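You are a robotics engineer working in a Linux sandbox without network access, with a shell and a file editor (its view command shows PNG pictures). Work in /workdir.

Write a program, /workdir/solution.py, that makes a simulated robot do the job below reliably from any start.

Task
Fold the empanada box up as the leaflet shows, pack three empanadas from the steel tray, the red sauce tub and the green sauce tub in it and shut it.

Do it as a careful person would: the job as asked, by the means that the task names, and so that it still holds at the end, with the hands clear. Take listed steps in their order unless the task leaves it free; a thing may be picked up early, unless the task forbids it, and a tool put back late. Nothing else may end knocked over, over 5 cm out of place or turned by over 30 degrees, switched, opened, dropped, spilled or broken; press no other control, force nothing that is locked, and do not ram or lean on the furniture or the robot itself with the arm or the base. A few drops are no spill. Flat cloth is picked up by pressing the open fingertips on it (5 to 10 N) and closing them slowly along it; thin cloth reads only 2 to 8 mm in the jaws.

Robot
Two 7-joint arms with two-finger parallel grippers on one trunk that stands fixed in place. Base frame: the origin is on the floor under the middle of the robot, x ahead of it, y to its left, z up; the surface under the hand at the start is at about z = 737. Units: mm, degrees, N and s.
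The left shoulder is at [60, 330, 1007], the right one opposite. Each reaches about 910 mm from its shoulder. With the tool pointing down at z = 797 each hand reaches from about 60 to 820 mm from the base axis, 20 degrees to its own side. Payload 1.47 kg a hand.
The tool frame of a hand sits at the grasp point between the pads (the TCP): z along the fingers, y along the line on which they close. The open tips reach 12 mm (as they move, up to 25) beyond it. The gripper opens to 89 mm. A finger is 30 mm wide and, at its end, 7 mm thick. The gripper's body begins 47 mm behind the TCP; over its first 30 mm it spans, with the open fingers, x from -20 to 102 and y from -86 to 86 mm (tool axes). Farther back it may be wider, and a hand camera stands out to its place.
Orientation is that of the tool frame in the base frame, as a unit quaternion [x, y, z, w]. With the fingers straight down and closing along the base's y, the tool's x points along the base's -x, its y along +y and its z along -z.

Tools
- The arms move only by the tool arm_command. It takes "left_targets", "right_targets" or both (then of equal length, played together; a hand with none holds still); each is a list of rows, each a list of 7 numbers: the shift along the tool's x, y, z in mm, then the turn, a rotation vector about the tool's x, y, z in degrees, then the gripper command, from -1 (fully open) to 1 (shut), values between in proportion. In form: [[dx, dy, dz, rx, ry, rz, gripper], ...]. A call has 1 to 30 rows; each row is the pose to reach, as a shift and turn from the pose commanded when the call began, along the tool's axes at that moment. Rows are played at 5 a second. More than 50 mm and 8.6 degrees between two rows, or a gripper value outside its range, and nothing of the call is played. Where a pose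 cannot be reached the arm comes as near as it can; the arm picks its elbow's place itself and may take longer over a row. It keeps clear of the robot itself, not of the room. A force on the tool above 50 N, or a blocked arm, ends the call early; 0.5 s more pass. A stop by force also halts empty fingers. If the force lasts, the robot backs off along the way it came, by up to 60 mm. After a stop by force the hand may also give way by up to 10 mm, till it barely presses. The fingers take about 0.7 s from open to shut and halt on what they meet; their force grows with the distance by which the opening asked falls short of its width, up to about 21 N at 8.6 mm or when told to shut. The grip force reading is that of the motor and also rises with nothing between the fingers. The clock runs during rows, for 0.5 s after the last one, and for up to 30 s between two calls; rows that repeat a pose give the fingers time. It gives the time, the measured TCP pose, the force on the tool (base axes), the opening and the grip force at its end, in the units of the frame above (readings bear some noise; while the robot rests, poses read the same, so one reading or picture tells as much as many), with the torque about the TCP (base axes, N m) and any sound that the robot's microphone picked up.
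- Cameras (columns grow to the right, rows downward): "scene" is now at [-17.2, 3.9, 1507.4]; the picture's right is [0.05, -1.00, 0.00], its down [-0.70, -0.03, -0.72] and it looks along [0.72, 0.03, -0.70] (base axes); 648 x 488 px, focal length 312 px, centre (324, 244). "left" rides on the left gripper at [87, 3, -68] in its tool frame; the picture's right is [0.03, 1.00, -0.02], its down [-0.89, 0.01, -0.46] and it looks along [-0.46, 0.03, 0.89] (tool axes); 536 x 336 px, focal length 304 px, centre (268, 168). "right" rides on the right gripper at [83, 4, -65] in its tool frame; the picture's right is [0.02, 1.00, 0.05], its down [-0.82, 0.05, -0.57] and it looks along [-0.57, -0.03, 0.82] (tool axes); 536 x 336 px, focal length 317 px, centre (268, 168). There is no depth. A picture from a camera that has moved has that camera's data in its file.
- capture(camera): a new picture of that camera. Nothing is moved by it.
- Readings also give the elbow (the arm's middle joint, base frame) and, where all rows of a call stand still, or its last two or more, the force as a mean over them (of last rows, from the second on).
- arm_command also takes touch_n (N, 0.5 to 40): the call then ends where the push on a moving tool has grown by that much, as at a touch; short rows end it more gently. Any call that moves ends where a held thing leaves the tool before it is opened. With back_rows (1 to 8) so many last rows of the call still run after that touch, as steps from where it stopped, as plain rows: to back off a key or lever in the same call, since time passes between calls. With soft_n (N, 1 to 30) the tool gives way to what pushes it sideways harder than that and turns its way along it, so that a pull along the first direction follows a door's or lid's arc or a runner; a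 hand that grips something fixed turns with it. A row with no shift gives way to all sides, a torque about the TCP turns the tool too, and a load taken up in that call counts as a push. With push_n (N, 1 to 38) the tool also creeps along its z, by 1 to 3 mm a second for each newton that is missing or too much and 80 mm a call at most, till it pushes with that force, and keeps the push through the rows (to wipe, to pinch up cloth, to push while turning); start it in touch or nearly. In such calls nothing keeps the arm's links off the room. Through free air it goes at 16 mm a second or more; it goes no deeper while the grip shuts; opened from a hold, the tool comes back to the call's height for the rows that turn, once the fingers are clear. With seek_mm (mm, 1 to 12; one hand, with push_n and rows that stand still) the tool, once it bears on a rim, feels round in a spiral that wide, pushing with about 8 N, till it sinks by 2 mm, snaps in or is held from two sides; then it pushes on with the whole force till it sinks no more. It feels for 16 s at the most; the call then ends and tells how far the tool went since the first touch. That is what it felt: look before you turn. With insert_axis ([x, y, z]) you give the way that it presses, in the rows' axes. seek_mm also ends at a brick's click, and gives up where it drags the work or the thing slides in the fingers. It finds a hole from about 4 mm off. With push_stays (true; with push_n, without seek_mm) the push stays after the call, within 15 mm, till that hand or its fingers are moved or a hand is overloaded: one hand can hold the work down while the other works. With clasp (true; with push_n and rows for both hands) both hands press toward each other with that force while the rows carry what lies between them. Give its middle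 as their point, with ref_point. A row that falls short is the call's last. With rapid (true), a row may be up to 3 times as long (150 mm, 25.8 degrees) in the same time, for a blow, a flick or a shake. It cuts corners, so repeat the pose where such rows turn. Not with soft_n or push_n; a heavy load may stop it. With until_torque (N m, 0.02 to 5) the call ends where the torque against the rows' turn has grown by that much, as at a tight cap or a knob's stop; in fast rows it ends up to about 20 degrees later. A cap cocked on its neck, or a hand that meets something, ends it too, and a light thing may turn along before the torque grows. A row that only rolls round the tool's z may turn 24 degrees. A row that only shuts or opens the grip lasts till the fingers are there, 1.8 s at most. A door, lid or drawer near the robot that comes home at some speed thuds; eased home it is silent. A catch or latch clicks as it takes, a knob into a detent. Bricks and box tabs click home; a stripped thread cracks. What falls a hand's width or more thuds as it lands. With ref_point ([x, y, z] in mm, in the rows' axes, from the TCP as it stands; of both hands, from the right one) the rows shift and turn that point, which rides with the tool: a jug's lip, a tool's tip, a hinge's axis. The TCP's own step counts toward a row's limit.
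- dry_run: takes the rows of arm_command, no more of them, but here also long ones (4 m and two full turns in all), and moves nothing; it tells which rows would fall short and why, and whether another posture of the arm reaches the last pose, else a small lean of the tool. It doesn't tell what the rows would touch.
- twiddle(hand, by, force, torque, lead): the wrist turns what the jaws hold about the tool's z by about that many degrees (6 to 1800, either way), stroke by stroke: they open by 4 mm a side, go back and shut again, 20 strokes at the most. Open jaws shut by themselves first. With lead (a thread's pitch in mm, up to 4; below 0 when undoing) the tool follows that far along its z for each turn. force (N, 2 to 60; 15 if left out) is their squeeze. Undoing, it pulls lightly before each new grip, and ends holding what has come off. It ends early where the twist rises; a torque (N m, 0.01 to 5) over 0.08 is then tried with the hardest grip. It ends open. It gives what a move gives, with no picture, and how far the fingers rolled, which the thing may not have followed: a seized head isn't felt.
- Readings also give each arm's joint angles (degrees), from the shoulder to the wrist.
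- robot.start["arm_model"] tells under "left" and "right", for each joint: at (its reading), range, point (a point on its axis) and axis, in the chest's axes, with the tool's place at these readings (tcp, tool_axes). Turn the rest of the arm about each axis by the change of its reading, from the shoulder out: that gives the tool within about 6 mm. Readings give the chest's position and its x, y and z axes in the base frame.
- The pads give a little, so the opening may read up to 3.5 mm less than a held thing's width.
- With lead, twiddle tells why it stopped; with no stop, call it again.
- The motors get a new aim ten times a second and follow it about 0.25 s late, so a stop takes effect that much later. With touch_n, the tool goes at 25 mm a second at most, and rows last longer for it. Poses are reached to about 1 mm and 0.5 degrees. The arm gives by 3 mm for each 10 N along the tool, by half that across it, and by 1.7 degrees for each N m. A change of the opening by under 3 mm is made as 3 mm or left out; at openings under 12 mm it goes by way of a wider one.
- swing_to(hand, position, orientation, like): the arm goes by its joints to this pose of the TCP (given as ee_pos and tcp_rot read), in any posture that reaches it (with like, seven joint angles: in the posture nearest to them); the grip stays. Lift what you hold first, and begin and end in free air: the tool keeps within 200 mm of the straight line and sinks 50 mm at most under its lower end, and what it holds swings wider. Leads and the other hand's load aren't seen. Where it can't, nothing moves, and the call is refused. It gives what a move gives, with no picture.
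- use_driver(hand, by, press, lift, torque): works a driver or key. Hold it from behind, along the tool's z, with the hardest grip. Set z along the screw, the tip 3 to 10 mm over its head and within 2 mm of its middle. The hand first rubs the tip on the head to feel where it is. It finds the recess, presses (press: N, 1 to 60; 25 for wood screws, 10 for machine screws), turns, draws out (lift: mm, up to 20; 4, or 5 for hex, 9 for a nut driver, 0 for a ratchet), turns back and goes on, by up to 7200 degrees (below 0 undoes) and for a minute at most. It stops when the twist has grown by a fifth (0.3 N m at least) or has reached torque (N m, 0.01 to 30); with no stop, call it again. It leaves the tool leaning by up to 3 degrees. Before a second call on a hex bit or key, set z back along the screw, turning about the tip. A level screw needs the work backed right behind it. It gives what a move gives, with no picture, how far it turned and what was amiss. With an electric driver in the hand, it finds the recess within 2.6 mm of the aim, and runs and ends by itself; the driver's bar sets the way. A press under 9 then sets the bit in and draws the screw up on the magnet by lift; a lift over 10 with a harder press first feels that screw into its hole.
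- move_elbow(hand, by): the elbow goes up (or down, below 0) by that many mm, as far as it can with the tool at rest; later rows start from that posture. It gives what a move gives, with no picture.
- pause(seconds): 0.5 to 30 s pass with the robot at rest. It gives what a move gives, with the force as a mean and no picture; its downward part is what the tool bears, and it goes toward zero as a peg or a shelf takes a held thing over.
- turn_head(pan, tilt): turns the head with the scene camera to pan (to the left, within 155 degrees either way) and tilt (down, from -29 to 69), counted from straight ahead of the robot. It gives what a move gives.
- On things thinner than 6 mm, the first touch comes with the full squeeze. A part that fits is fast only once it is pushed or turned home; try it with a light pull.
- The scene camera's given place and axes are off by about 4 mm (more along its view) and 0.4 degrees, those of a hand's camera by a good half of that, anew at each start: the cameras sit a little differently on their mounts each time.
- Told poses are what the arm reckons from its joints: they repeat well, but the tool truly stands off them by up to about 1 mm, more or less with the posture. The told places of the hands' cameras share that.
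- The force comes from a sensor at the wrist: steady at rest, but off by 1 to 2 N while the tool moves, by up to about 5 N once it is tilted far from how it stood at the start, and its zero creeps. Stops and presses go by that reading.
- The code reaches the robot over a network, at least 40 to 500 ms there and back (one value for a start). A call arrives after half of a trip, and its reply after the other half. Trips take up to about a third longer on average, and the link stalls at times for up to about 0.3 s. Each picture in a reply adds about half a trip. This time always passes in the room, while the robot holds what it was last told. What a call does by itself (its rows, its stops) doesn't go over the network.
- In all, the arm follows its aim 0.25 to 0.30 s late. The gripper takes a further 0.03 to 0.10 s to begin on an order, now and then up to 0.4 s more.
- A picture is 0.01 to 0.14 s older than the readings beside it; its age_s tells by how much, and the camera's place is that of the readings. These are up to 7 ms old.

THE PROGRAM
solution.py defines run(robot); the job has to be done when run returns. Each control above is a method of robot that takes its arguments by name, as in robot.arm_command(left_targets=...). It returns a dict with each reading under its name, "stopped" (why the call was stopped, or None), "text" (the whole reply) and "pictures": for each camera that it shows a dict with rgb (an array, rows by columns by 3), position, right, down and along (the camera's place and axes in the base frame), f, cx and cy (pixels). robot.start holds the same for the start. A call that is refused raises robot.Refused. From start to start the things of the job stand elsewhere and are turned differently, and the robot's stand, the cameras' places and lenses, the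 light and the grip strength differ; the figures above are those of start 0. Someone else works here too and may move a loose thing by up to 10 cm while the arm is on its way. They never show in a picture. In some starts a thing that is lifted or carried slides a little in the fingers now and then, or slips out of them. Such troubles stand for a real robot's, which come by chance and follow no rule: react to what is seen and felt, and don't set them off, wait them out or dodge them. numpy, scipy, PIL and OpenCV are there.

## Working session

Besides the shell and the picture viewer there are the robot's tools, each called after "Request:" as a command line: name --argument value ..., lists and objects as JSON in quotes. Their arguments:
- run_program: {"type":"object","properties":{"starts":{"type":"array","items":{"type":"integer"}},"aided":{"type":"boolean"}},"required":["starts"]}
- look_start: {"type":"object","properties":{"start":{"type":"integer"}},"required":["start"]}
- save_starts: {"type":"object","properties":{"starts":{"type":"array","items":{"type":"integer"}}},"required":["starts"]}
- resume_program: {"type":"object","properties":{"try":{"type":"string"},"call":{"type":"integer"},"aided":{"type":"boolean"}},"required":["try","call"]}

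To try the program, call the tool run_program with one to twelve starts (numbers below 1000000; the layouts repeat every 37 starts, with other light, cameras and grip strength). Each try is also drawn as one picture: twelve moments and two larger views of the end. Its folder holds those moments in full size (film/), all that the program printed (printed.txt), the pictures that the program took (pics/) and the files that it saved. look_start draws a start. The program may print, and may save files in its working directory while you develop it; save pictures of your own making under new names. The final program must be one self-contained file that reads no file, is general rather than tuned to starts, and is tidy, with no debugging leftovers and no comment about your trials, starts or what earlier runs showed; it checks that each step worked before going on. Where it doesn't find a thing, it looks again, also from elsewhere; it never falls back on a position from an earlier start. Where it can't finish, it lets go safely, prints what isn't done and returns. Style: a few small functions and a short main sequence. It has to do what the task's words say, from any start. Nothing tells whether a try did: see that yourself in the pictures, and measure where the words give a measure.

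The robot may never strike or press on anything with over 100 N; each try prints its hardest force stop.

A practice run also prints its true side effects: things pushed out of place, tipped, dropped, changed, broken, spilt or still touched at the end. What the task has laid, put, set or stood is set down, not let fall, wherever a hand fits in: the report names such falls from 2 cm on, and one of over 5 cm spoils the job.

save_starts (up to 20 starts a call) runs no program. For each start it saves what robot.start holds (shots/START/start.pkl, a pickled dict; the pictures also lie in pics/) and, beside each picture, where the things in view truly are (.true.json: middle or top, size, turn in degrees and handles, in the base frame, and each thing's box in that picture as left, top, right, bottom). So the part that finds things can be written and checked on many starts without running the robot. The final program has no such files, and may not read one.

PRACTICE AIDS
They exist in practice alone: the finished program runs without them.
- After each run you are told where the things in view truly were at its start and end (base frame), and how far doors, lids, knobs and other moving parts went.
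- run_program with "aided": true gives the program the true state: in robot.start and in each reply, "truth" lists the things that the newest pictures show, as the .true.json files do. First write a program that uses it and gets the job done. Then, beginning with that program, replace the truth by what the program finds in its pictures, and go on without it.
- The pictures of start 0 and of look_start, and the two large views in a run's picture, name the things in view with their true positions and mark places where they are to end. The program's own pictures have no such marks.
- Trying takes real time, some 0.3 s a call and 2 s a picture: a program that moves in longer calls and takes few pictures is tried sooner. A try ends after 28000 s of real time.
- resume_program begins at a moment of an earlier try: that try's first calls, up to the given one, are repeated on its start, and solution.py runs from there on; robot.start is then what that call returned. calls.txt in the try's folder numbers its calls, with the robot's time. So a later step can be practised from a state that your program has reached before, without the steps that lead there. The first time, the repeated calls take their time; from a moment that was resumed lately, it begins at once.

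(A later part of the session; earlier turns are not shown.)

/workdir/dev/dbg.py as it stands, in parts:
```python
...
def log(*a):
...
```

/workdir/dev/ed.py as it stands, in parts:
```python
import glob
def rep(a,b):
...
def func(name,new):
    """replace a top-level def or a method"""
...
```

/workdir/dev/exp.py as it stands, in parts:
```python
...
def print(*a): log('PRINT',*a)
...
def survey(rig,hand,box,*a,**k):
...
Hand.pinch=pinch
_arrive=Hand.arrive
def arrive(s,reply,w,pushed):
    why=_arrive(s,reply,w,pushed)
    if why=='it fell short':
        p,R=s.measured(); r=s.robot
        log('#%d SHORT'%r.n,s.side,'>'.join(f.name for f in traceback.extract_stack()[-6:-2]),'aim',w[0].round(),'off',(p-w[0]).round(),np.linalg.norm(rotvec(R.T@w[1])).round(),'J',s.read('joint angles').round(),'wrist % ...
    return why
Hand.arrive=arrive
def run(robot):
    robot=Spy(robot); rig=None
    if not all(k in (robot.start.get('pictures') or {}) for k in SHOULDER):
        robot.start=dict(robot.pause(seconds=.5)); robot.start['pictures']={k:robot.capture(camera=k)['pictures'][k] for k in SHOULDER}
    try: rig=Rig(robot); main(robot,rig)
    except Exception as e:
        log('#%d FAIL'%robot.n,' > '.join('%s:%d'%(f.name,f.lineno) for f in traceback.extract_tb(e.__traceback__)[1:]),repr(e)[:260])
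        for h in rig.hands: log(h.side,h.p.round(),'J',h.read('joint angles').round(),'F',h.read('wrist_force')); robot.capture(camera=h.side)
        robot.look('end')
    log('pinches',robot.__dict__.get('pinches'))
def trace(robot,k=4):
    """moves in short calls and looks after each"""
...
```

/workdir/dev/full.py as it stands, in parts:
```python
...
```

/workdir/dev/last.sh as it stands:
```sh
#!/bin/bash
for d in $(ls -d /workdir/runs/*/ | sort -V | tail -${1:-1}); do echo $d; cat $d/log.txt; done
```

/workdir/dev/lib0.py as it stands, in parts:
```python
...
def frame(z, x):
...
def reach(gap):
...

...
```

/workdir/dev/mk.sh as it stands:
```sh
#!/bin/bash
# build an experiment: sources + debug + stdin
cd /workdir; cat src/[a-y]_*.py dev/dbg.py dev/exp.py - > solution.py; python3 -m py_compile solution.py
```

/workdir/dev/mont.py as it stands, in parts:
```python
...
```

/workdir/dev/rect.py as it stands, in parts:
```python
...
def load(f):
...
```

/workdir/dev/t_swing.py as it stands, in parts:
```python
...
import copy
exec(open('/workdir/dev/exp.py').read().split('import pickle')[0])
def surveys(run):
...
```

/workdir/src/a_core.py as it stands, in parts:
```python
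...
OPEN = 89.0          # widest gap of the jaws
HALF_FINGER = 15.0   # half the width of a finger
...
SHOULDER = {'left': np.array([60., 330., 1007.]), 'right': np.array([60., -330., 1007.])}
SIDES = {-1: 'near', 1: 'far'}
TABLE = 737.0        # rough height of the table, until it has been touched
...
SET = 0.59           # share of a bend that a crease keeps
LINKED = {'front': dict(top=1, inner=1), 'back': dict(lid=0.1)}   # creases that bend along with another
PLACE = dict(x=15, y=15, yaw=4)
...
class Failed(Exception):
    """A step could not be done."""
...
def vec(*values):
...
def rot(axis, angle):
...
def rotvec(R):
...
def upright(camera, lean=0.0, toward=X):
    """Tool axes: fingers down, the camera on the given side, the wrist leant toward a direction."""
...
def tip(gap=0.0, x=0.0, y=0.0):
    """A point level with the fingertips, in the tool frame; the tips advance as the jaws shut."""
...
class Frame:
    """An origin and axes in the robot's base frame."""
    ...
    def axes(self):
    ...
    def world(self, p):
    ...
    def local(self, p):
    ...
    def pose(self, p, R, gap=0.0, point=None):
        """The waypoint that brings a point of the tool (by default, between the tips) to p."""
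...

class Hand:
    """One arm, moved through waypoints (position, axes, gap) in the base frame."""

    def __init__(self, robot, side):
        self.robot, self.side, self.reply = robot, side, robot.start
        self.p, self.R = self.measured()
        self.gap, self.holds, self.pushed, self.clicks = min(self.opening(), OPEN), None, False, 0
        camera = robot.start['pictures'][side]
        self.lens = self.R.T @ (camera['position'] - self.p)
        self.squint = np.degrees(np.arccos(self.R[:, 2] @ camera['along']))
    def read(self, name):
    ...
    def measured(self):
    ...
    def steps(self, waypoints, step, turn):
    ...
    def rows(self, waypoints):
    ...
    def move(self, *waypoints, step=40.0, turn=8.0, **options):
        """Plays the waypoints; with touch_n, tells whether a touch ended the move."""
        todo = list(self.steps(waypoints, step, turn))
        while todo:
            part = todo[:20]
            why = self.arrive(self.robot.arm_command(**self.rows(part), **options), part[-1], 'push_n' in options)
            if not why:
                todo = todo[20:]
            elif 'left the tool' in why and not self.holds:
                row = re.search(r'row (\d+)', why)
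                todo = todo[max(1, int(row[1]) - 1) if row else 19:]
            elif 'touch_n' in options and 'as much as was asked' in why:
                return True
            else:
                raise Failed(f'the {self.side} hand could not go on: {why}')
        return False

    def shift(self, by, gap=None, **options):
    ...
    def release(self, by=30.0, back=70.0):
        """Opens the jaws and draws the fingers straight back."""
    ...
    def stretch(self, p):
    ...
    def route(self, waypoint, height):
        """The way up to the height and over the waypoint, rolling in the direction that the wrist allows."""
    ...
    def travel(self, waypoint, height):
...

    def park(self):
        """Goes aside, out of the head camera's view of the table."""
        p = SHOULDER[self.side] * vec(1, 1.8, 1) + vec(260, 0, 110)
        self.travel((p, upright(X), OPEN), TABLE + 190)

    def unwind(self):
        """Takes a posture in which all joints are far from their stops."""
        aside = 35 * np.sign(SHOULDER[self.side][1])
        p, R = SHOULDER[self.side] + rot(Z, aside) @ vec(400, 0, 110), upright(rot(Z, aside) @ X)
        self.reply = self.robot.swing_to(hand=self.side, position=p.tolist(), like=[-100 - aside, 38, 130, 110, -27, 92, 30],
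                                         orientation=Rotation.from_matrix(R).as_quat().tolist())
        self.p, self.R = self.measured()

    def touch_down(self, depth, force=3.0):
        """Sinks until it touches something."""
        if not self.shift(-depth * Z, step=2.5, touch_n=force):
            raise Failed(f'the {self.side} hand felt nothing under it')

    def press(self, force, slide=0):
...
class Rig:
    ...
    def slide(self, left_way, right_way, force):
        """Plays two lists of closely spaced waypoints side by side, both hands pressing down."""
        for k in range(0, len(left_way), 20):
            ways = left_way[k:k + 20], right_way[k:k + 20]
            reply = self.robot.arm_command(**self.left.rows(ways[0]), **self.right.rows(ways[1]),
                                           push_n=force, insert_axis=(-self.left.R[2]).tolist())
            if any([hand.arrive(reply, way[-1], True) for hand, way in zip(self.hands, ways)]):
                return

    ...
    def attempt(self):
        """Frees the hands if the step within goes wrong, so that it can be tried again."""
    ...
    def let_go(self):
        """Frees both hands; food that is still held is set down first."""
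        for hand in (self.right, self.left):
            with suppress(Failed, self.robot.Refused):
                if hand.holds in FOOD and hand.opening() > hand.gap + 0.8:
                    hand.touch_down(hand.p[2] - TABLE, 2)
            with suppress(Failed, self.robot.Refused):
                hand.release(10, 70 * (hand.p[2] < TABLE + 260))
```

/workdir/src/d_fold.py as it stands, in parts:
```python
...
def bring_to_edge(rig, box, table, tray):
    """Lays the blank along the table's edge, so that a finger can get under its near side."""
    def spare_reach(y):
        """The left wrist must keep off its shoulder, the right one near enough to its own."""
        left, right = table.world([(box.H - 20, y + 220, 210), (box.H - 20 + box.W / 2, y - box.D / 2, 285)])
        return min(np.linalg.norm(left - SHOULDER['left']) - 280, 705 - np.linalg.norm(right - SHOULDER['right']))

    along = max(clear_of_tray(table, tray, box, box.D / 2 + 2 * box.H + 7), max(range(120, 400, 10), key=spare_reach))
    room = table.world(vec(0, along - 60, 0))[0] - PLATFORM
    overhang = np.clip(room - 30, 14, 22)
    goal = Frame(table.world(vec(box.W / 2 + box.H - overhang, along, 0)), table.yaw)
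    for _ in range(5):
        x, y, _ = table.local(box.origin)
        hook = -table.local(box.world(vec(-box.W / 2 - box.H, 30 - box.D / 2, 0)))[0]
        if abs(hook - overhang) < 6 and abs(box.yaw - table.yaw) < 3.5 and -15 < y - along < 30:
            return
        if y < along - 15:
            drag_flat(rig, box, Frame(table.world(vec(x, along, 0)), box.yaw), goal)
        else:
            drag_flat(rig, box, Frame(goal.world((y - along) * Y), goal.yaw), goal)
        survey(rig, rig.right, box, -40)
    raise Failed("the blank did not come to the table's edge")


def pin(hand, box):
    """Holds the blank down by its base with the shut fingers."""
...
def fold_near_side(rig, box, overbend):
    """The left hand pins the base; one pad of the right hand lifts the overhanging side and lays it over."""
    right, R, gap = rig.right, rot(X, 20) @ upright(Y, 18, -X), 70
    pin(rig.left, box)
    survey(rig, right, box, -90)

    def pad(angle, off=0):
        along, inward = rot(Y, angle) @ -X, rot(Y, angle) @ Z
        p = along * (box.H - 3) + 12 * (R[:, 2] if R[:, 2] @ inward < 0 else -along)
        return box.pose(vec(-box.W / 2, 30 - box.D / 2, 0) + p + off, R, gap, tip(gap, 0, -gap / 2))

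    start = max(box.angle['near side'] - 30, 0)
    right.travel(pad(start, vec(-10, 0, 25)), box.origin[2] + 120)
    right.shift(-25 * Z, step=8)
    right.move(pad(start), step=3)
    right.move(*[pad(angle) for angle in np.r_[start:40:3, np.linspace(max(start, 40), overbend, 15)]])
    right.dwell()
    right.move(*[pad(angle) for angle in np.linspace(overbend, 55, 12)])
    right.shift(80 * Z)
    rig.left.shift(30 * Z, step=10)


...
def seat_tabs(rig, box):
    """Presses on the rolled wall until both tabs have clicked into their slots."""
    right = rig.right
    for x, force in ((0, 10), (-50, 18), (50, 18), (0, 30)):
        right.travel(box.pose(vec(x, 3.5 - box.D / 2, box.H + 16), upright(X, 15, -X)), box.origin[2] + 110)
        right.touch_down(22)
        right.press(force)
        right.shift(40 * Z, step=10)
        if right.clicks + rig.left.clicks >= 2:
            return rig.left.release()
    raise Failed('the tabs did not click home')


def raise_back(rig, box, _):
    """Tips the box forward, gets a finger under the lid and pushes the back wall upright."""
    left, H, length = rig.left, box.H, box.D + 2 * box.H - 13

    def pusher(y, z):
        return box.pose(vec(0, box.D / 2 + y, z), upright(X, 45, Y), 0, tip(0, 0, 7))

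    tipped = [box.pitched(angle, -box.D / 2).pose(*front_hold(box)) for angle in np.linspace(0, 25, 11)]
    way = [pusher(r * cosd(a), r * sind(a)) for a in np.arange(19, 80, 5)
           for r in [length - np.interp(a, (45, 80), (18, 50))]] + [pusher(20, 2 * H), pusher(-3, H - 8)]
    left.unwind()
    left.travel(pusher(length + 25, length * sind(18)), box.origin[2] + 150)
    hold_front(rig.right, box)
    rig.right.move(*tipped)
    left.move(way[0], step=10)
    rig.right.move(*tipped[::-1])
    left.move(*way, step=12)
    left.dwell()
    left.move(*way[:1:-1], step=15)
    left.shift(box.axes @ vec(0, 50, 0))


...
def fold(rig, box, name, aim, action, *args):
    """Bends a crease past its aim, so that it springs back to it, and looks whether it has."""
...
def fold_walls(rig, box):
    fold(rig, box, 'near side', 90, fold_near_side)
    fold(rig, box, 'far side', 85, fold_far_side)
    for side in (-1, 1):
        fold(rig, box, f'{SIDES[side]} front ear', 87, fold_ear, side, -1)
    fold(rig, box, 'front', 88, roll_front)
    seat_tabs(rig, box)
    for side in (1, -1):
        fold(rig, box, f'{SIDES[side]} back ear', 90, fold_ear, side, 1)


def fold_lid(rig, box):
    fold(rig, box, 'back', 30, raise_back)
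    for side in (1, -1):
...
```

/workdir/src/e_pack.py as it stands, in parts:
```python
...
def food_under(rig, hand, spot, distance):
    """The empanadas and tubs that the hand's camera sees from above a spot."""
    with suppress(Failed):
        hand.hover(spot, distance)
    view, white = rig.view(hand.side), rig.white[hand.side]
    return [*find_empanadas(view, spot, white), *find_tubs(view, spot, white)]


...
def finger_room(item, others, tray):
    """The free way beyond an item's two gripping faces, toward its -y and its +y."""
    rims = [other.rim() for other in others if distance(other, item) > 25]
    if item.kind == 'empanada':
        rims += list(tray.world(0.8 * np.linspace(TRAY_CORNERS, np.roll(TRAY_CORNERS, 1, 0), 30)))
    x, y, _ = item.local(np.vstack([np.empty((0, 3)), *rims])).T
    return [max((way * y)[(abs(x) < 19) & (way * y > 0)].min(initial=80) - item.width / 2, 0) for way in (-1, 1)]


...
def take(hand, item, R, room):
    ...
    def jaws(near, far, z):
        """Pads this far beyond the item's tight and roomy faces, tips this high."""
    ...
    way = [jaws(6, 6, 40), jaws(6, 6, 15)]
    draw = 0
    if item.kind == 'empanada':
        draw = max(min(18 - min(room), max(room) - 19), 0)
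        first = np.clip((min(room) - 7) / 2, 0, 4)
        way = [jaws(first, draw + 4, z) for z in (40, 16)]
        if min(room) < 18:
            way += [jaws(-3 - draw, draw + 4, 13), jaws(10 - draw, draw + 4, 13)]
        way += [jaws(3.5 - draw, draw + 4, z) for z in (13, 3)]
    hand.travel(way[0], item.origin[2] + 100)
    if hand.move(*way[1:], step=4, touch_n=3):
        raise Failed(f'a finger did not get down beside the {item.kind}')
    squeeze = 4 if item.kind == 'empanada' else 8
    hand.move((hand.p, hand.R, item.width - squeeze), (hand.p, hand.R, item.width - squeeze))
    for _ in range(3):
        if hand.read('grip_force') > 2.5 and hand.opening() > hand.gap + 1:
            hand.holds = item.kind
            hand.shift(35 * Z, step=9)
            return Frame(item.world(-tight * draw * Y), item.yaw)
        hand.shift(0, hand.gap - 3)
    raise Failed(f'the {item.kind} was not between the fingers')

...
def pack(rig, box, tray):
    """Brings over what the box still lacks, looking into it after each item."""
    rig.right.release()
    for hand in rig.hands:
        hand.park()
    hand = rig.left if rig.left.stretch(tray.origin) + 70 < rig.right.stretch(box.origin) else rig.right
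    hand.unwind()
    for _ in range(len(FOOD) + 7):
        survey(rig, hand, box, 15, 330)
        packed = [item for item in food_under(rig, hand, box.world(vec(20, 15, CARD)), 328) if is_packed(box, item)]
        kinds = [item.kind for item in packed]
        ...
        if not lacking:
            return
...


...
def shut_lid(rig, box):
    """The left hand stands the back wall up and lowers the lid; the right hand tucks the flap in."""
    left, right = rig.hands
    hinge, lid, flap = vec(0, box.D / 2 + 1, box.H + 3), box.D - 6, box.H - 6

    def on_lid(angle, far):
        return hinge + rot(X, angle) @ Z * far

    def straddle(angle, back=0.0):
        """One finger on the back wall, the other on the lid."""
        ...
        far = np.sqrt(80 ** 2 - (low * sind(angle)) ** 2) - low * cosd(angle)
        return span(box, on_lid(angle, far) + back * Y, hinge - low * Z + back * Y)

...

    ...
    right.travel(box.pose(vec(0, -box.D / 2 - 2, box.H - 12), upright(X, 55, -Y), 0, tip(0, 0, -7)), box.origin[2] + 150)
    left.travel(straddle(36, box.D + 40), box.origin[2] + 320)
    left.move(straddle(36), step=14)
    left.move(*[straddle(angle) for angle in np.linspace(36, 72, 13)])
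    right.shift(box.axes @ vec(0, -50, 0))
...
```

```bash
cd /workdir && dev/last.sh 6 | cut -c1-200
```

```text
/workdir/runs/061_start0/
box 209.8 190.6 55.9 z736.4 table 367.0 11.4 tray 615.2,-181.6,744.4 -18
98 #51 survey q0.99 at(465,313,4) err(0.5,0.6,-0.2)
117 #64 survey q0.98 at(453,313,8) err(-0.0,0.7,-0.5)
164 #87 survey q0.90 at(450,312,9) err(-0.2,0.8,0.4) ns=112/91 nfe=0/-22 nbe=0/-22
210 #106 survey q0.88 at(451,313,9) err(-0.3,0.7,0.0) ns=113/90 nfe=0/-22 nbe=0/-22 fs=84/84
239 #117 survey q0.89 at(451,313,9) err(-0.2,0.0,-0.1) ns=113/90 nfe=94/86 nbe=0/-22
274 #133 survey q0.82 at(451,314,9) err(0.2,0.7,-0.1) ns=114/90 nfe=93/86 fs=88/90 ffe=88/87
314 #150 survey q0.76 at(451,314,9) err(-0.2,0.3,-0.2) front=89/90 ns=113/90
356 #171 survey q0.86 at(450,315,9) err(-0.7,-0.1,-0.5) ns=112/90 nbe=0/-22 fbe=88/91
384 #182 survey q0.86 at(451,315,9) err(-0.3,-0.4,-0.2) ns=112/90 nbe=0/90
412 #193 survey q0.83 at(451,315,9) err(-0.1,-0.2,-0.2) ns=112/90 nbe=0/90
441 #204 survey q0.82 at(451,315,9) err(-0.2,-0.3,-0.2) ns=112/90 nbe=0/90
469 #215 survey q0.85 at(451,315,9) err(-0.2,-0.1,-0.2) ns=112/90 nbe=0/90
#215 FAIL main:1316 > fold_walls:1018 > fold:1007 Failed('the near back ear did not stay folded')
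left [405. 374. 980.] J [-48. -51.  36. 155.  40.  54. -32.] F [-0.2 -0.9 -0.2]
right [466. 222. 775.] J [50. 57.  7. 63. -7. 60. 48.] F [ 0.  -0.2  0.2]
469 #218 look end box(451,315,738)y9 t0 fw=90 iw=93 lbe=90 llw=1 ls=90 rbe=91 rfe=90 rs=90 wt=88
pinches [2.0, 2.0, 2.0, 6.4, 6.4]
/workdir/runs/061_start1/
box 209.4 200.0 56.2 z739.1 table 276.0 -9.8 tray 473.6,-209.7,747.1 -36
98 #50 survey q0.38 at(484,236,-22) err(6.1,1.9,-5.3)
116 #63 survey q0.97 at(473,241,-18) err(0.8,-0.1,-0.1)
135 #76 survey q0.89 at(465,243,-13) err(0.3,0.2,-0.0)
PRINT Trying again: the right hand could not go on: it fell short.
160 #94 survey q0.94 at(461,243,-13) err(0.5,0.3,0.1) ns=-0/0
PRINT Trying again: the right hand could not go on: it fell short.
185 #112 survey q0.94 at(457,243,-13) err(-0.0,-0.1,0.1) ns=0/0
PRINT Trying again: the right hand could not go on: it fell short.
208 #130 survey q0.90 at(453,243,-13) err(-0.2,-0.2,0.2) ns=0/0
221 #139 survey q0.77 at(454,244,-13) err(0.0,0.2,0.2)
PRINT Trying again: the right hand could not go on: it fell short.
231 #148 survey q0.96 at(450,244,-13) err(0.3,0.9,0.2) ns=0/0
#148 FAIL main:1316 > fold_walls:1011 > fold:1007 Failed('the near side did not stay folded')
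left [482. 324. 831.] J [-108.  -43.   97.  130.   61.   70.  -61.] F [-0.3 -0.2  0.1]
right [433. 138. 946.] J [-21.  42.  82. 115. -67.  42.  43.] F [-0.3  0.2  0.5]
231 #151 look end box(450,244,740)y-13 t0
pinches None
/workdir/runs/061_start2/
box 192.5 192.2 58.3 z729.3 table 342.0 10.6 tray 538.5,-134.0,737.3 24
#43 FAIL main:1315 > bring_to_edge:752 > drag_flat:722 > slide:272 > g:1232 > call:68 > _answer:54 Refused('row 1 steps farther than a row can; nothing moved')
left [446. 560. 759.] J [ -61.   24.   23.  128.   16.   38. -121.] F [ 0.7 -3.5  7.3]
right [579. 218. 760.] J [ 28.  92.  89.  24. -72.  77. -60.] F [ 0.  -1.4  6.2]
92 #46 look end box(538,326,731)y21 t0
pinches None
/workdir/runs/061_start3/
box 231.4 196.8 56.1 z734.4 table 351.0 -13.0 tray 525.6,-149.2,742.4 84
101 #50 survey q0.99 at(570,249,-12) err(-0.8,-0.4,-0.0)
120 #63 survey q0.99 at(565,252,-13) err(-0.2,0.0,-0.2)
171 #86 survey q0.88 at(561,253,-13) err(-0.8,-0.1,-0.4) ns=88/90 nfe=0/-20 nbe=0/-20
221 #105 survey q0.90 at(562,255,-12) err(-0.9,0.6,0.0) TILT1 nfe=0/-20 nbe=0/-20 fs=84/?
251 #116 survey q0.92 at(563,255,-12) err(-0.1,0.9,-0.1) nfe=84/86 nbe=0/-20
290 #132 survey q0.90 at(563,254,-12) err(0.3,0.6,-0.4) fs=89/90 ffe=86/87
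337 #149 survey q0.87 at(562,254,-12) err(0.0,1.5,-0.5) front=90/90
PRINT Trying again: the left hand could not go on: it fell short.
365 #167 survey q0.91 at(562,252,-12) err(0.4,0.8,-0.6) fbe=-2/-2
PRINT Trying again: the left hand could not go on: it fell short.
380 #178 survey q0.91 at(562,251,-12) err(0.6,0.8,-0.6) fbe=-2/-2
PRINT Trying again: the left hand could not go on: it fell short.
397 #189 survey q0.87 at(562,251,-12) err(0.7,0.7,-0.6) fbe=-2/-2
PRINT Trying again: the left hand could not go on: it fell short.
416 #201 survey q0.92 at(562,250,-12) err(-0.7,0.1,-0.7) nbe=0/-20 fbe=-2/-2
#201 FAIL main:1316 > fold_walls:1018 > fold:1007 Failed('the far back ear did not stay folded')
left [531. 302. 975.] J [-57. -25.  57. 136.  34.  41. -24.] F [ 0.4 -0.1  0. ]
right [542. 156. 843.] J [ 33.  54.  23.  60. -19.  69.  65.] F [-0.3  0.1  0.4]
416 #204 look end box(562,250,735)y-12 t0 fw=90 iw=92 lbe=-20 ls=90 rbe=-2 rs=90 wt=87
pinches [2.2, 2.2, 2.2, 6.5, 6.5, 6.5, 6.5, 6.5]
/workdir/runs/061_start5/
box 230.9 175.6 48.6 z732.9 table 291.0 11.6 tray 497.4,8.3,740.9 -39
97 #51 survey q0.93 at(375,388,2) err(0.0,0.1,-0.1)
116 #64 survey q0.94 at(366,384,7) err(0.3,-0.3,-0.0)
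135 #77 survey q0.94 at(362,383,9) err(0.3,-0.2,-0.5)
183 #100 survey q0.82 at(360,383,9) err(0.8,0.4,-0.6) ns=88/88 nbe=0/-13
230 #119 survey q0.90 at(360,383,10) err(0.4,-0.5,0.5) TILT1 nfe=0/-12 nbe=0/-13 fs=84/?
256 #130 survey q0.94 at(360,384,10) err(0.3,-0.1,0.2) nfe=93/87 nbe=0/-13
294 #146 survey q0.87 at(360,385,10) err(1.1,0.4,0.4) nfe=94/87 fs=88/90 ffe=93/86
PRINT Trying again: the right hand did not get hold of the front wall.
330 #164 survey q0.93 at(360,385,9) err(1.3,-0.5,-0.4) front=89/90
376 #185 survey q0.93 at(359,385,9) err(0.5,-0.4,-0.5) nbe=0/-12 fbe=87/90
406 #196 survey q0.91 at(359,385,9) err(-0.1,-0.2,-0.3) nbe=87/90
416 #202 survey q0.73 at(377,300,19) err(-0.1,-0.1,0.3)
461 #219 survey q0.89 at(378,300,19) err(0.4,-0.9,0.4) back=35/36
498 #234 survey q0.90 at(378,300,19) err(0.4,-0.5,0.4) fw=86/?
536 #249 survey q0.91 at(378,300,19) err(0.2,-0.9,0.3) nw=89/?
572 #264 survey q0.91 at(378,300,19) err(0.3,-1.0,0.3) flap=52/55
593 #276 survey q0.87 at(378,300,19) err(0.6,-0.8,0.4) nw=90/89
#285 take empanada room 23.6,10.4 err -0.5,-0.6 w1.0
   grip 50.0/52.4 6.2N
#309 take empanada room 51.9,9.5 err 0.3,-0.5 w0.2
   grip 52.2/53.2 2.6N
#332 take empanada room 51.8,0.0 err -0.1,0.2 w0.3
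   grip 52.3/53.6 3.1N
#356 take red tub room 57.0,57.0 err 0.3,-0.1 w-1.0
   grip 38.0/44.5 12.9N
#379 take green tub room 57.0,57.0 err -0.3,-0.0 w-1.0
   grip 38.0/44.5 12.5N
816 #408 l 6.0,202.5,91.6 F -1.4,4.2,3.0 g80 stopped in row 11 (left hand): the force on the tool passed its limit at 66 N (the readings are from after the  bw=1 box(395,284,734)y20 t0 fw=90 iw=91 lbe
#408 FAIL main:1320 > shut_lid:1192 > move:178 Failed('the left hand could not go on: stopped in row 11 (left hand): the force on the tool passed its limit at 66 N (the readings are from after the sto
left [318. 496. 824.] J [-144.   83.   80.  138.  -34.   72.   -3.] F [-2.7  3.5  3. ]
right [414. 194. 778.] J [-19. 100.  78. 104. -68.  33.  47.] F [ 0.2  1.  -0.1]
816 #411 look end bw=0 l=37 lf=86
pinches [2.1, 2.1, 2.1, 10.1, 6.5, 2.1, 2.1, 2.1]
/workdir/runs/061_start10/
box 233.4 184.1 57.6 z733.9 table 353.0 -9.4 tray 560.6,-247.2,741.9 -81
98 #49 survey q0.97 at(515,162,2) err(-0.7,0.7,-0.1)
122 #62 survey q0.98 at(527,170,-5) err(0.1,0.3,-0.5)
141 #75 survey q0.98 at(531,171,-7) err(-0.2,0.2,-0.1)
189 #98 survey q0.84 at(529,172,-7) err(0.1,1.0,-0.1) ns=89/91 nfe=0/-26 nbe=0/-26
237 #117 survey q0.89 at(529,172,-7) err(-0.1,0.4,0.1) TILT1 nfe=0/-26 nbe=0/-26 fs=83/?
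264 #128 survey q0.94 at(529,172,-7) err(-0.0,0.9,-0.2) nfe=87/86 nbe=0/-26
301 #144 survey q0.89 at(529,172,-7) err(-0.8,1.4,-0.4) fs=88/90 ffe=91/86
345 #161 survey q0.92 at(530,170,-6) err(-0.4,1.0,0.3) front=89/90
389 #182 survey q0.92 at(530,169,-6) err(0.1,0.0,-0.1) nbe=0/-26 fbe=88/91
419 #193 survey q0.92 at(530,169,-6) err(0.4,0.1,-0.1) nbe=87/90
428 #198 survey q0.92 at(518,102,6) err(-0.5,0.3,-0.4)
478 #215 survey q0.89 at(518,102,6) err(-1.5,0.1,-0.5) back=30/30
517 #230 survey q0.90 at(518,102,7) err(-1.2,0.3,0.4) fw=89/?
557 #245 survey q0.87 at(518,102,7) err(-0.9,0.5,0.4) nw=92/?
595 #260 survey q0.88 at(518,102,7) err(-1.3,0.2,0.4) flap=53/55
624 #271 survey q0.84 at(518,102,7) err(-0.4,0.6,0.4) nw=93/92
#280 take empanada room 30.4,12.5 err 0.5,0.1 w-0.6
   grip 48.4/50.0 3.4N
#303 take empanada room 53.5,7.1 err 0.9,-0.3 w-0.1
PRINT Trying again: a finger did not get down beside the empanada.
#323 take empanada room 53.5,16.6 err 0.9,0.1 w-0.1
   grip 48.9/50.4 3.2N
#347 take empanada room 53.7,0.0 err 1.0,-0.1 w-0.4
PRINT Trying again: a finger did not get down beside the empanada.
#367 take empanada room 53.6,2.0 err 1.9,0.1 w-0.2
   grip 48.8/50.0 2.9N
#390 take red tub room 56.4,56.4 err 0.9,0.6 w-0.7
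PRINT Trying again: the red tub was not between the fingers.
#414 take red tub room 36.3,56.4 err 0.4,0.8 w-0.9
   grip 39.1/45.6 17.0N
#437 take green tub room 56.8,56.8 err -0.2,0.1 w-1.5
   grip 38.5/45.6 16.9N
927 #465 l 13.8,180.9,93.1 F 1.1,3.9,3.4 g80 stopped in row 14 (left hand): the force on the tool passed its limit at 60 N (the readings are from after the  bw=91 box(537,69,736)y7 t0 fw=90 iw=92 lbe=
#465 FAIL main:1320 > shut_lid:1192 > move:178 Failed('the left hand could not go on: stopped in row 14 (left hand): the force on the tool passed its limit at 60 N (the readings are from after the sto
left [511. 283. 827.] J [-90.  69.  74. 132. -14.  39.  -3.] F [0.6 4.  3.4]
right [532. -16. 788.] J [-51.  99.  78. 113. -60.  41.  35.] F [ 0.1  0.8 -0.2]
927 #468 look end box(537,69,735)y7 t0
pinches [2.1, 2.1, 2.1, 6.5, 6.5, 2.1, 2.1, 2.1]
```

```bash
cd /workdir && python3 - <<'EOF'
s=open('/workdir/dev/exp.py').read()
if '_arrive' not in s:
    s=s.replace("def run(robot):",'''_arrive=Hand.arrive
def arrive(s,reply,w,pushed):
    why=_arrive(s,reply,w,pushed)
    if why=='it fell short':
        p,R=s.measured(); r=s.robot
        log('#%d SHORT'%r.n,s.side,'>'.join(f.name for f in traceback.extract_stack()[-6:-2]),'aim',w[0].round(),'off',(p-w[0]).round(),np.linalg.norm(rotvec(R.T@w[1])).round(),'J',s.read('joint angles').round(),'wrist %d'%np.linalg.norm(w[0]-247*w[1][:,2]-SHOULDER[s.side]))
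    return why
Hand.arrive=arrive
def run(robot):''')
    open('/workdir/dev/exp.py','w').write(s)
EOF
python3 dev/res.py 061_start1 76 <<'EOF'
_mv=Hand.move
def mv(s,*w,step=40.,turn=8.,**o):
    if s.side=='right':
        t=robot.dry_run(**s.rows(list(s.steps(w,step,turn))[:30]))['text']
        if 'every' not in t: log(t[:420])
    return _mv(s,*w,step=step,turn=turn,**o)
Hand.move=mv
fold_near_side(rig,box,152)
EOF
```

```text
(no output)
```

Request:
resume_program --try "061_start1" --call 76 --aided true

```text
start 1: the program ran to its end; ended at 155 s after 19 calls; force stops 0; side effects: eb box is still touched; picture: runs/062_start1/film.png
truly, at the start (base frame, mm): empanada box middle [519.0, 191.0, 740.0], turned -44.0 degrees; empanada middle [506.0, -228.0, 758.0], turned 58.0 degrees; empanada box inside top [520.0, 192.0, 741.0], turned -44.0 degrees; empanada middle [398.0, -142.0, 758.0], turned 60.0 degrees; empanada middle [438.0, -202.0, 758.0], turned 51.0 degrees; sauce tub middle [597.0, -226.0, 757.0], turned -89.0 degrees; sauce tub middle [534.0, -298.0, 757.0], turned 111.0 degrees; steel tray middle [475.0, -204.0, 745.0], turned 56.0 degrees; empanada box wall top middle [408.0, 77.0, 740.0], turned to -0.0 degrees (shut 90.0, open 0.0); empanada box front wall middle [429.0, 99.0, 740.0], turned to -0.0 degrees (shut 90.0, open 0.0); empanada box left front ear middle [335.0, 193.0, 740.0], turned to -0.0 degrees (shut 90.0, open 0.0); empanada box inner wall middle [386.0, 56.0, 740.0], turned to -0.0 degrees (shut 90.0, open 0.0); empanada box left side middle [424.0, 284.0, 740.0], turned to 0.0 degrees (shut 90.0, open 0.0); empanada box right front ear middle [525.0, 7.0, 740.0], turned to -0.0 degrees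 (shut 90.0, open 0.0); empanada box right side middle [614.0, 98.0, 740.0], turned to 0.0 degrees (shut 90.0, open 0.0); empanada box back wall middle [609.0, 283.0, 740.0], turned to -0.0 degrees (shut 90.0, open 0.0)
truly, at the end (base frame, mm): empanada box middle [465.0, 243.0, 740.0], turned -13.0 degrees; empanada middle [506.0, -228.0, 758.0], turned 58.0 degrees; empanada box inside top [466.0, 244.0, 741.0], turned -13.0 degrees; empanada middle [398.0, -142.0, 758.0], turned 60.0 degrees; empanada middle [438.0, -202.0, 758.0], turned 51.0 degrees; sauce tub middle [597.0, -226.0, 757.0], turned -89.0 degrees; sauce tub middle [534.0, -298.0, 757.0], turned 111.0 degrees; empanada box back wall middle [495.0, 368.0, 740.0], turned to 0.0 degrees (shut 90.0, open 0.0); empanada box right side middle [595.0, 213.0, 740.0], turned to 0.0 degrees (shut 90.0, open 0.0); empanada box left back ear middle [365.0, 397.0, 740.0], turned to 0.0 degrees (shut 90.0, open 0.0); empanada box left side middle [336.0, 273.0, 740.0], turned to 0.0 degrees (shut 90.0, open 0.0); empanada box front wall middle [436.0, 118.0, 740.0], turned to 0.0 degrees (shut 90.0, open 0.0); empanada box wall top middle [430.0, 88.0, 740.0], turned to 0.1 degrees (shut 90.0, open 0.0); empanada box lid middle [523.0, 490.0, 740.0], turned to -0.0 degrees (shut 90.0, open 0.0); empanada box left front ear middle [307.0, 149.0, 740.0], turned to 0.0 degrees (shut 90.0, open 0.0); empanada box inner wall middle [423.0, 58.0, 740.0], turned to -0.0 degrees (shut 90.0, open 0.0)
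truly, parts that move: empanada box wall top turns from 90 (shut) to 0 (open) degrees: -0 at the start, -0 to 0.1 on the way, 0.1 at the end; empanada box front wall turns from 90 (shut) to 0 (open) degrees: -0 at the start, -0 to -0 on the way, 0 at the end; empanada box left front ear turns from 90 (shut) to 0 (open) degrees: -0 at the start, -0 to -0 on the way, 0 at the end; empanada box inner wall turns from 90 (shut) to 0 (open) degrees: -0 at the start, -0 to -0 on the way, -0 at the end; empanada box left side turns from 90 (shut) to 0 (open) degrees: 0 at the start, 0 to 0 on the way, 0 at the end; empanada box right front ear turns from 90 (shut) to 0 (open) degrees: -0 at the start, -0 to -0 on the way, 0 at the end; empanada box right side turns from 90 (shut) to 0 (open) degrees: 0 at the start, 0 to 0 on the way, 0 at the end; empanada box back wall turns from 90 (shut) to 0 (open) degrees: -0 at the start, -0 to -0 on the way, 0 at the end
```

```bash
cd /workdir && dev/last.sh | cut -c1-430
```

```text
/workdir/runs/062_start1/
152 #90 survey q0.86 at(465,243,-13) err(-0.7,0.3,0.1)
right hand would fall short: row 3, 4, 5, 6 (row 3: the arm would meet the other arm; short by 7.0 mm and 1.0 degrees; another posture of the arm reaches the last pose)
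#92 SHORT right main>fold_near_side>travel>mv aim [315. 200. 859.] off [ 78. -52.  56.] 18.0 J [-15.  43.  82. 118. -74.  47.  46.] wrist 501
#92 FAIL main:1330 > fold_near_side:831 > travel:220 > mv:1328 > move:178 Failed('the right hand could not go on: it fell short')
left [490. 306. 764.] J [-114.  -49.  107.  128.   71.   68.  -64.] F [-0.5 -1.3 29.4]
right [394. 147. 915.] J [-15.  43.  82. 118. -74.  47.  46.] F [-0.2  0.3  0.4]
154 #95 look end box(465,243,740)y-13 t0
pinches None
```

```bash
cd /workdir && cat > /tmp/e.py <<'EOF'
exec(open('dev/ed.py').read())
rep("""LINKED = {'front': dict(top=1, inner=1), 'back': dict(lid=0.1)}   # creases that bend along with another""",
"""LINKED = {'front': {'top': 1, 'inner': 1}, 'back': {'lid': 0.1},   # creases that bend along with another
          'near side': {'near front ear': -0.2, 'near back ear': -0.2}}""")
func('unwind','')
func('park','''
    def park(self):
        """Goes aside, and there takes a posture in which all joints are far from their stops."""
        aside = 35 * np.sign(SHOULDER[self.side][1])
        p, R = SHOULDER[self.side] + rot(Z, aside) @ vec(400, 0, 110), upright(rot(Z, aside) @ X)
        with suppress(Failed):
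            self.move(*self.route((p, R, OPEN), TABLE + 190))
        with suppress(Failed):
            self.reply = ask(self.robot, 'swing_to', hand=self.side, like=[-100 - aside, 38, 130, 110, -27, 92, 30],
                             position=p.tolist(), orientation=Rotation.from_matrix(R).as_quat().tolist())
        self.p, self.R = self.measured()
''')
rep("\n\n\n\n    def touch_down","\n\n    def touch_down")
rep('''class Hand:
''','''def ask(robot, control, **arguments):
    try:
        return getattr(robot, control)(**arguments)
    except robot.Refused as refusal:
        raise Failed(f'{control} was refused: {refusal}') from None


class Hand:
''')
rep("why = self.arrive(self.robot.arm_command(**self.rows(part), **options), part[-1], 'push_n' in options)",
    "why = self.arrive(ask(self.robot, 'arm_command', **self.rows(part), **options), part[-1], 'push_n' in options)")
rep('''self.robot.arm_command(**self.left.rows(ways[0]), **self.right.rows(ways[1]),
                                           push_n''','''ask(self.robot, 'arm_command', **self.left.rows(ways[0]), **self.right.rows(ways[1]),
                        push_n''')
s=open('src/a_core.py').read().replace("suppress(Failed, self.robot.Refused)","suppress(Failed)"); open('src/a_core.py','w').write(s)
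rep('''                hand.release(10, 70 * (hand.p[2] < TABLE + 260))''','''                hand.release(10, 70 * (hand.p[2] < TABLE + 260))
        for hand in self.hands:
            hand.park()''')
rep('"""Frees both hands; food','"""Frees and parks both hands; food')
func('drag_flat','''
def drag_flat(rig, box, table, *goals):
    """Slides the flat blank through the goal frames under one fingertip of each hand."""
    def ease(hand, spot):
        """The finger has to stay over the table and within reach."""
        points = [frame.world(spot) for frame in (box, *goals)]
        return min(min(table.local(p)[0] - 30, 720 - hand.stretch(p), 40) for p in points) - abs(spot[0]) / 10

    for hand, y, away in ((rig.left, box.D + box.H, Y), (rig.right, -box.D / 2 - box.H / 2, -Y)):
        spot = max((vec(x, y, 12) for x in range(-75, 76, 15)), key=lambda spot: ease(hand, spot))
        hand.travel(box.pose(spot, upright(-away, 20, away), 0, tip(0, -HALF_FINGER)), box.origin[2] + 90)
        hand.touch_down(20)
    places = [np.r_[box.origin, box.yaw]] * 4
    for goal in goals:
        way = np.r_[goal.origin, goal.yaw] - places[-1]
        count = 2 + int(max(np.linalg.norm(way[:3]) / 6, abs(way[3]) / 1.2))
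        places += list(places[-1] + np.linspace(0, way, count)[1:])
    rig.slide(*[[Frame(place[:3], place[3]).pose(box.local(hand.p), box.axes.T @ hand.R, 0, 0 * Z) for place in places]
                for hand in rig.hands], 7)
    box.origin, box.yaw = goals[-1].origin.copy(), goals[-1].yaw
    for hand in rig.hands:
        hand.shift(8 * Z, step=4)
''')
rep('''        if y < along - 15:
            drag_flat(rig, box, Frame(table.world(vec(x, along, 0)), box.yaw), goal)
        else:
            drag_flat(rig, box, Frame(goal.world((y - along) * Y), goal.yaw), goal)
''','''        by_way_of = (Frame(table.world(vec(x, along, 0)), box.yaw) if y < along - 15
                     else Frame(goal.world((y - along) * Y), goal.yaw))
        with rig.attempt():
            drag_flat(rig, box, table, by_way_of, goal)
''')
rep('''    pin(rig.left, box)
''','''    rig.left.park()
    pin(rig.left, box)
''')
for f in ('src/d_fold.py','src/e_pack.py'):
    s=open(f).read().replace("    hand.unwind()\n    for _","    for _").replace("        hand.unwind()\n","").replace(".unwind()",".park()"); open(f,'w').write(s)
rep('''            return rig.left.release()''','''            box.angle.update({name: 90.0 for name, angle in box.angle.items() if angle > 45})
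            return rig.left.release()''')
rep('''    for side in (1, -1):
        fold(rig, box, f'{SIDES[side]} back ear', 90, fold_ear, side, 1)


def fold_lid(rig, box):
''','''    fold(rig, box, 'near back ear', 90, fold_ear, -1, 1)


def fold_lid(rig, box):
    fold(rig, box, 'far back ear', 90, fold_ear, 1, 1)
''')
rep('''        way += [jaws(3.5 - draw, draw + 4, z) for z in (13, 3)]''','''        way += [jaws(3.5 - draw, draw + 4, z) for z in (13, 7)]''')
rep('''    squeeze = 4 if item.kind == 'empanada' else 8
''','''    if item.kind == 'empanada':
        hand.touch_down(12, 2.5)
        hand.shift(2 * Z)
    squeeze = 4 if item.kind == 'empanada' else 6
''')
rep('''    hinge, lid, flap = vec(0, box.D / 2 + 1, box.H + 3), box.D - 6, box.H - 6

    def on_lid(angle, far):
        return hinge + rot(X, angle) @ Z * far
''','''    lid, flap = box.D - 6, box.H - 6

    def on_lid(angle, far, back=90):
        return (box.D / 2 + 1) * Y + rot(X, back) @ ((box.H + 3) * Y + rot(X, angle) @ Y * far)

    def lifter(back, inset):
        return box.pose(on_lid(box.angle['lid'], lid - inset, back), upright(X, 45, Y), 0, tip(0, 0, 7))
''')
rep("hinge - low * Z + back * Y","on_lid(0, -low) + back * Y")
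rep('''    left.travel(straddle(36, box.D + 40), box.origin[2] + 320)
    left.move(straddle(36), step=14)
''','''    start = box.angle['back'] - 12
    left.travel(lifter(start, -40), box.origin[2] + 250)
    left.move(*[lifter(back, np.interp(back, (45, 80), (18, 50))) for back in np.linspace(start, 85, 14)],
              straddle(36, 45), straddle(36), step=10)
''')
EOF
python3 /tmp/e.py && sed -i '/hand.unwind/d' dev/full.py && grep -n unwind src/*; python3 - <<'EOF'
import pickle
S=[]
with open('/workdir/runs/061_start10/surveys.pkl','rb') as f:
    while True:
        try: S.append(pickle.load(f)['n'])
        except EOFError: break
print(S[-3:])
EOF
sed -n '448,460p' runs/061_start10/calls.txt | tr '\n' ';'
```

```text
[405, 428, 451]
448 894.6 s arm_command;449 895.6 s arm_command;450 895.9 s capture;451 896.2 s capture;452 897.8 s arm_command;453 898.8 s arm_command;454 899.0 s capture;455 900.5 s arm_command;456 901.4 s arm_command;457 903.0 s swing_to;458 908.5 s arm_command;459 910.3 s arm_command;460 911.9 s swing_to;
```

```bash
cd /workdir && grep -c "def lifter" src/e_pack.py && python3 dev/res.py 061_start10 454 <<'EOF'
log(box.angle['back'],box.angle['lid'])
for h in rig.hands: h.park()
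_t=Hand.travel
def tr(s,*a):
    robot.verbose=False; _t(s,*a); robot.verbose=True
Hand.travel=tr; Hand.park=lambda s:0
trace(robot,6)
shut_lid(rig,box)
survey(rig,rig.right,box,0,330,('lid',))
EOF
```

```text
1
```

Request:
resume_program --try "061_start10" --call 454 --aided true

```text
start 10: the program ran to its end; ended at 992 s after 66 calls; force stops 0; side effects: eb empanada0 broken; picture: runs/063_start10/film.png
truly, at the start (base frame, mm): empanada box middle [554.0, 119.0, 736.0], turned 35.0 degrees; empanada middle [544.0, -217.0, 755.0], turned 22.0 degrees; empanada box inside top [554.0, 120.0, 737.0], turned 35.0 degrees; empanada middle [570.0, -280.0, 754.0], turned 11.0 degrees; empanada middle [520.0, -154.0, 755.0], turned 3.0 degrees; sauce tub middle [601.0, -355.0, 755.0], turned 22.0 degrees; sauce tub middle [513.0, -369.0, 755.0], turned -97.0 degrees; empanada box left side middle [435.0, 36.0, 736.0], turned to 0.1 degrees (shut 90.0, open 0.0); steel tray middle [557.0, -247.0, 742.0], turned 8.0 degrees; empanada box left front ear middle [505.0, -64.0, 736.0], turned to -0.0 degrees (shut 90.0, open 0.0); empanada box left back ear middle [367.0, 134.0, 736.0], turned to 0.0 degrees (shut 90.0, open 0.0); empanada box front wall middle [624.0, 19.0, 736.0], turned to -0.0 degrees (shut 90.0, open 0.0); empanada box back wall middle [485.0, 219.0, 736.0], turned to 0.0 degrees (shut 90.0, open 0.0); empanada box wall top middle [642.0, -6.0, 736.0], turned to -0.0 degrees (shut 90.0, open 0.0); empanada box inner wall middle [659.0, -32.0, 736.0], turned to 0.0 degrees (shut 90.0, open 0.0); empanada box left lid wing middle [303.0, 240.0, 735.0], turned to -0.0 degrees (shut 90.0, open 0.0)
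truly, at the end (base frame, mm): empanada middle [522.0, -183.0, 753.0], turned 7.0 degrees; sauce tub middle [555.0, -315.0, 755.0], turned 25.0 degrees; empanada box back wall middle [508.0, 194.0, 765.0], turned to 88.0 degrees (shut 90.0, open 0.0); empanada box lid middle [517.0, 107.0, 791.0], turned to 93.3 degrees (shut 90.0, open 0.0); empanada box wall top middle [528.0, 12.0, 794.0], turned to 87.3 degrees (shut 90.0, open 0.0); empanada box left lid wing middle [406.0, 91.0, 768.0], turned to 91.6 degrees (shut 90.0, open 0.0); empanada box right lid wing middle [630.0, 116.0, 768.0], turned to 91.8 degrees (shut 90.0, open 0.0); empanada box left side middle [402.0, 88.0, 765.0], turned to 90.2 degrees (shut 90.0, open 0.0); empanada box right side middle [634.0, 115.0, 765.0], turned to 90.2 degrees (shut 90.0, open 0.0); empanada box lid flap middle [528.0, 18.0, 764.0], turned to 86.7 degrees (shut 90.0, open 0.0); empanada box inner wall middle [528.0, 15.0, 765.0], turned to 92.0 degrees (shut 90.0, open 0.0); empanada box front wall middle [529.0, 9.0, 765.0], turned to 89.5 degrees (shut 90.0, open 0.0); steel tray middle [557.0, -250.0, 741.0], turned 7.0 degrees; box leaflet middle [927.0, 92.0, 867.0], turned -111.0 degrees
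truly, parts that move: empanada box left side turns from 90 (shut) to 0 (open) degrees: 0.1 at the start, 0.1 to 156 on the way, 90.2 at the end; empanada box left front ear turns from 90 (shut) to 0 (open) degrees: -0 at the start, -52.3 to 147.5 on the way, 89.6 at the end; empanada box left back ear turns from 90 (shut) to 0 (open) degrees: 0 at the start, -52.3 to 152.4 on the way, 89.5 at the end; empanada box front wall turns from 90 (shut) to 0 (open) degrees: -0 at the start, -9.4 to 90.4 on the way, 89.5 at the end; empanada box back wall turns from 90 (shut) to 0 (open) degrees: 0 at the start, -0.9 to 90.4 on the way, 88 at the end; empanada box wall top turns from 90 (shut) to 0 (open) degrees: -0 at the start, -3 to 93.9 on the way, 87.3 at the end; empanada box inner wall turns from 90 (shut) to 0 (open) degrees: 0 at the start, -2.3 to 99.9 on the way, 92 at the end; empanada box left lid wing turns from 90 (shut) to 0 (open) degrees: -0 at the start, -0 to 155 on the way, 91.6 at the end
```

```bash
cd /workdir && dev/last.sh | cut -c1-170
```

```text
/workdir/runs/063_start10/
28.064561408125634 -1.6407056201146282
923 #466 l -0.4,329.2,69.2 F 0.9,0.6,1.9 g0   bw=28 box(518,101,735)y6 t0 fw=90 iw=92 lbe=90 lfe=90 llw=92 ls=90 l=-2 lf=55 rbe=91 rfe=90 rlw=92 rs=90 wt=87
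925 #468 l -0.5,314.3,107.5 F 0.7,0.5,1.8 g0   
928 #470 l -0.4,294.2,142.8 F 0.7,0.7,1.8 g0   l=-1
930 #472 l -0.4,264.9,171.2 F 0.7,0.9,1.5 g0   l=0
932 #474 l -0.2,228.3,187.8 F 0.8,0.6,1.6 g0   l=1
935 #476 l 0.2,171.9,198.0 F 0.8,0.8,1.5 g0   l=3
938 #478 l -0.4,134.5,181.9 F 0.5,0.9,1.7 g13   bw=82 l=5
940 #480 l -0.4,132.7,125.2 F 0.6,1.0,1.5 g54   bw=86
942 #482 l -0.3,114.4,88.9 F 1.0,2.0,2.1 g80   bw=90 box(519,100,736)y6 t0 l=12
942 #483 look  box(519,100,735)y6 t0
944 #484 l -0.2,86.7,89.2 F 0.3,2.1,2.0 g80   l=33
946 #486 l -0.3,78.5,84.6 F 0.2,1.5,2.6 g80   l=48
949 #488 l -0.4,69.6,75.8 F 1.3,0.7,2.6 g80   l=67
951 #490 l -0.6,67.6,74.6 F 0.5,1.1,2.2 g80   l=70
951 #491 look  l=71
952 #492 r -0.1,-167.7,54.2 F 0.3,0.8,-0.4 g0   
959 #496 r 0.0,-80.0,129.9 F -0.1,0.2,-0.1 g59   
962 #498 r 0.2,-80.4,121.7 F -0.1,-0.8,0.5 g48   bw=87 box(518,101,735)y6 t0 l=76 lf=72 rbe=90
965 #500 r -0.1,-80.9,108.7 F 1.1,-1.7,0.2 g40   box(518,102,735)y6 t0 l=78 lf=102
967 #502 r -0.3,-81.7,96.7 F 0.8,-0.3,0.1 g33   l=83 lf=93
970 #504 r 0.4,-75.7,93.7 F 0.5,0.2,0.0 g30   bw=88 l=88 lf=91
972 #506 r 0.6,-78.8,85.1 F 0.0,0.3,-0.2 g50   l=93 lf=87
982 #509 r 0.6,-78.8,128.7 F 0.1,0.1,-0.1 g50   box(518,101,735)y6 t0
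983 #511 r 0.2,-78.7,135.6 F 0.3,-0.0,-0.2 g50   
985 #513 l -0.6,67.6,73.7 F 0.8,0.8,1.4 g80   
987 #515 l -0.7,104.6,133.3 F 0.6,0.5,0.9 g80   
991 #520 survey q0.95 at(518,101,6) err(-0.7,-1.8,-0.5) front=87/90 back=89/88 lid=89/93 flap=88/87 ns=91/90 nbe=86/90 nw=94/92 fs=89/90 fbe=88/90 fw=90/92
pinches None
```

```bash
cd /workdir && ls runs/063_start10/pics/*.png | tail -2 && python3 dev/mont.py pics/a.png 2 1.0 0 $(ls runs/063_start10/pics/*.png | tail -2)
```

```text
runs/063_start10/pics/573_right.png
runs/063_start10/pics/574_scene.png
```

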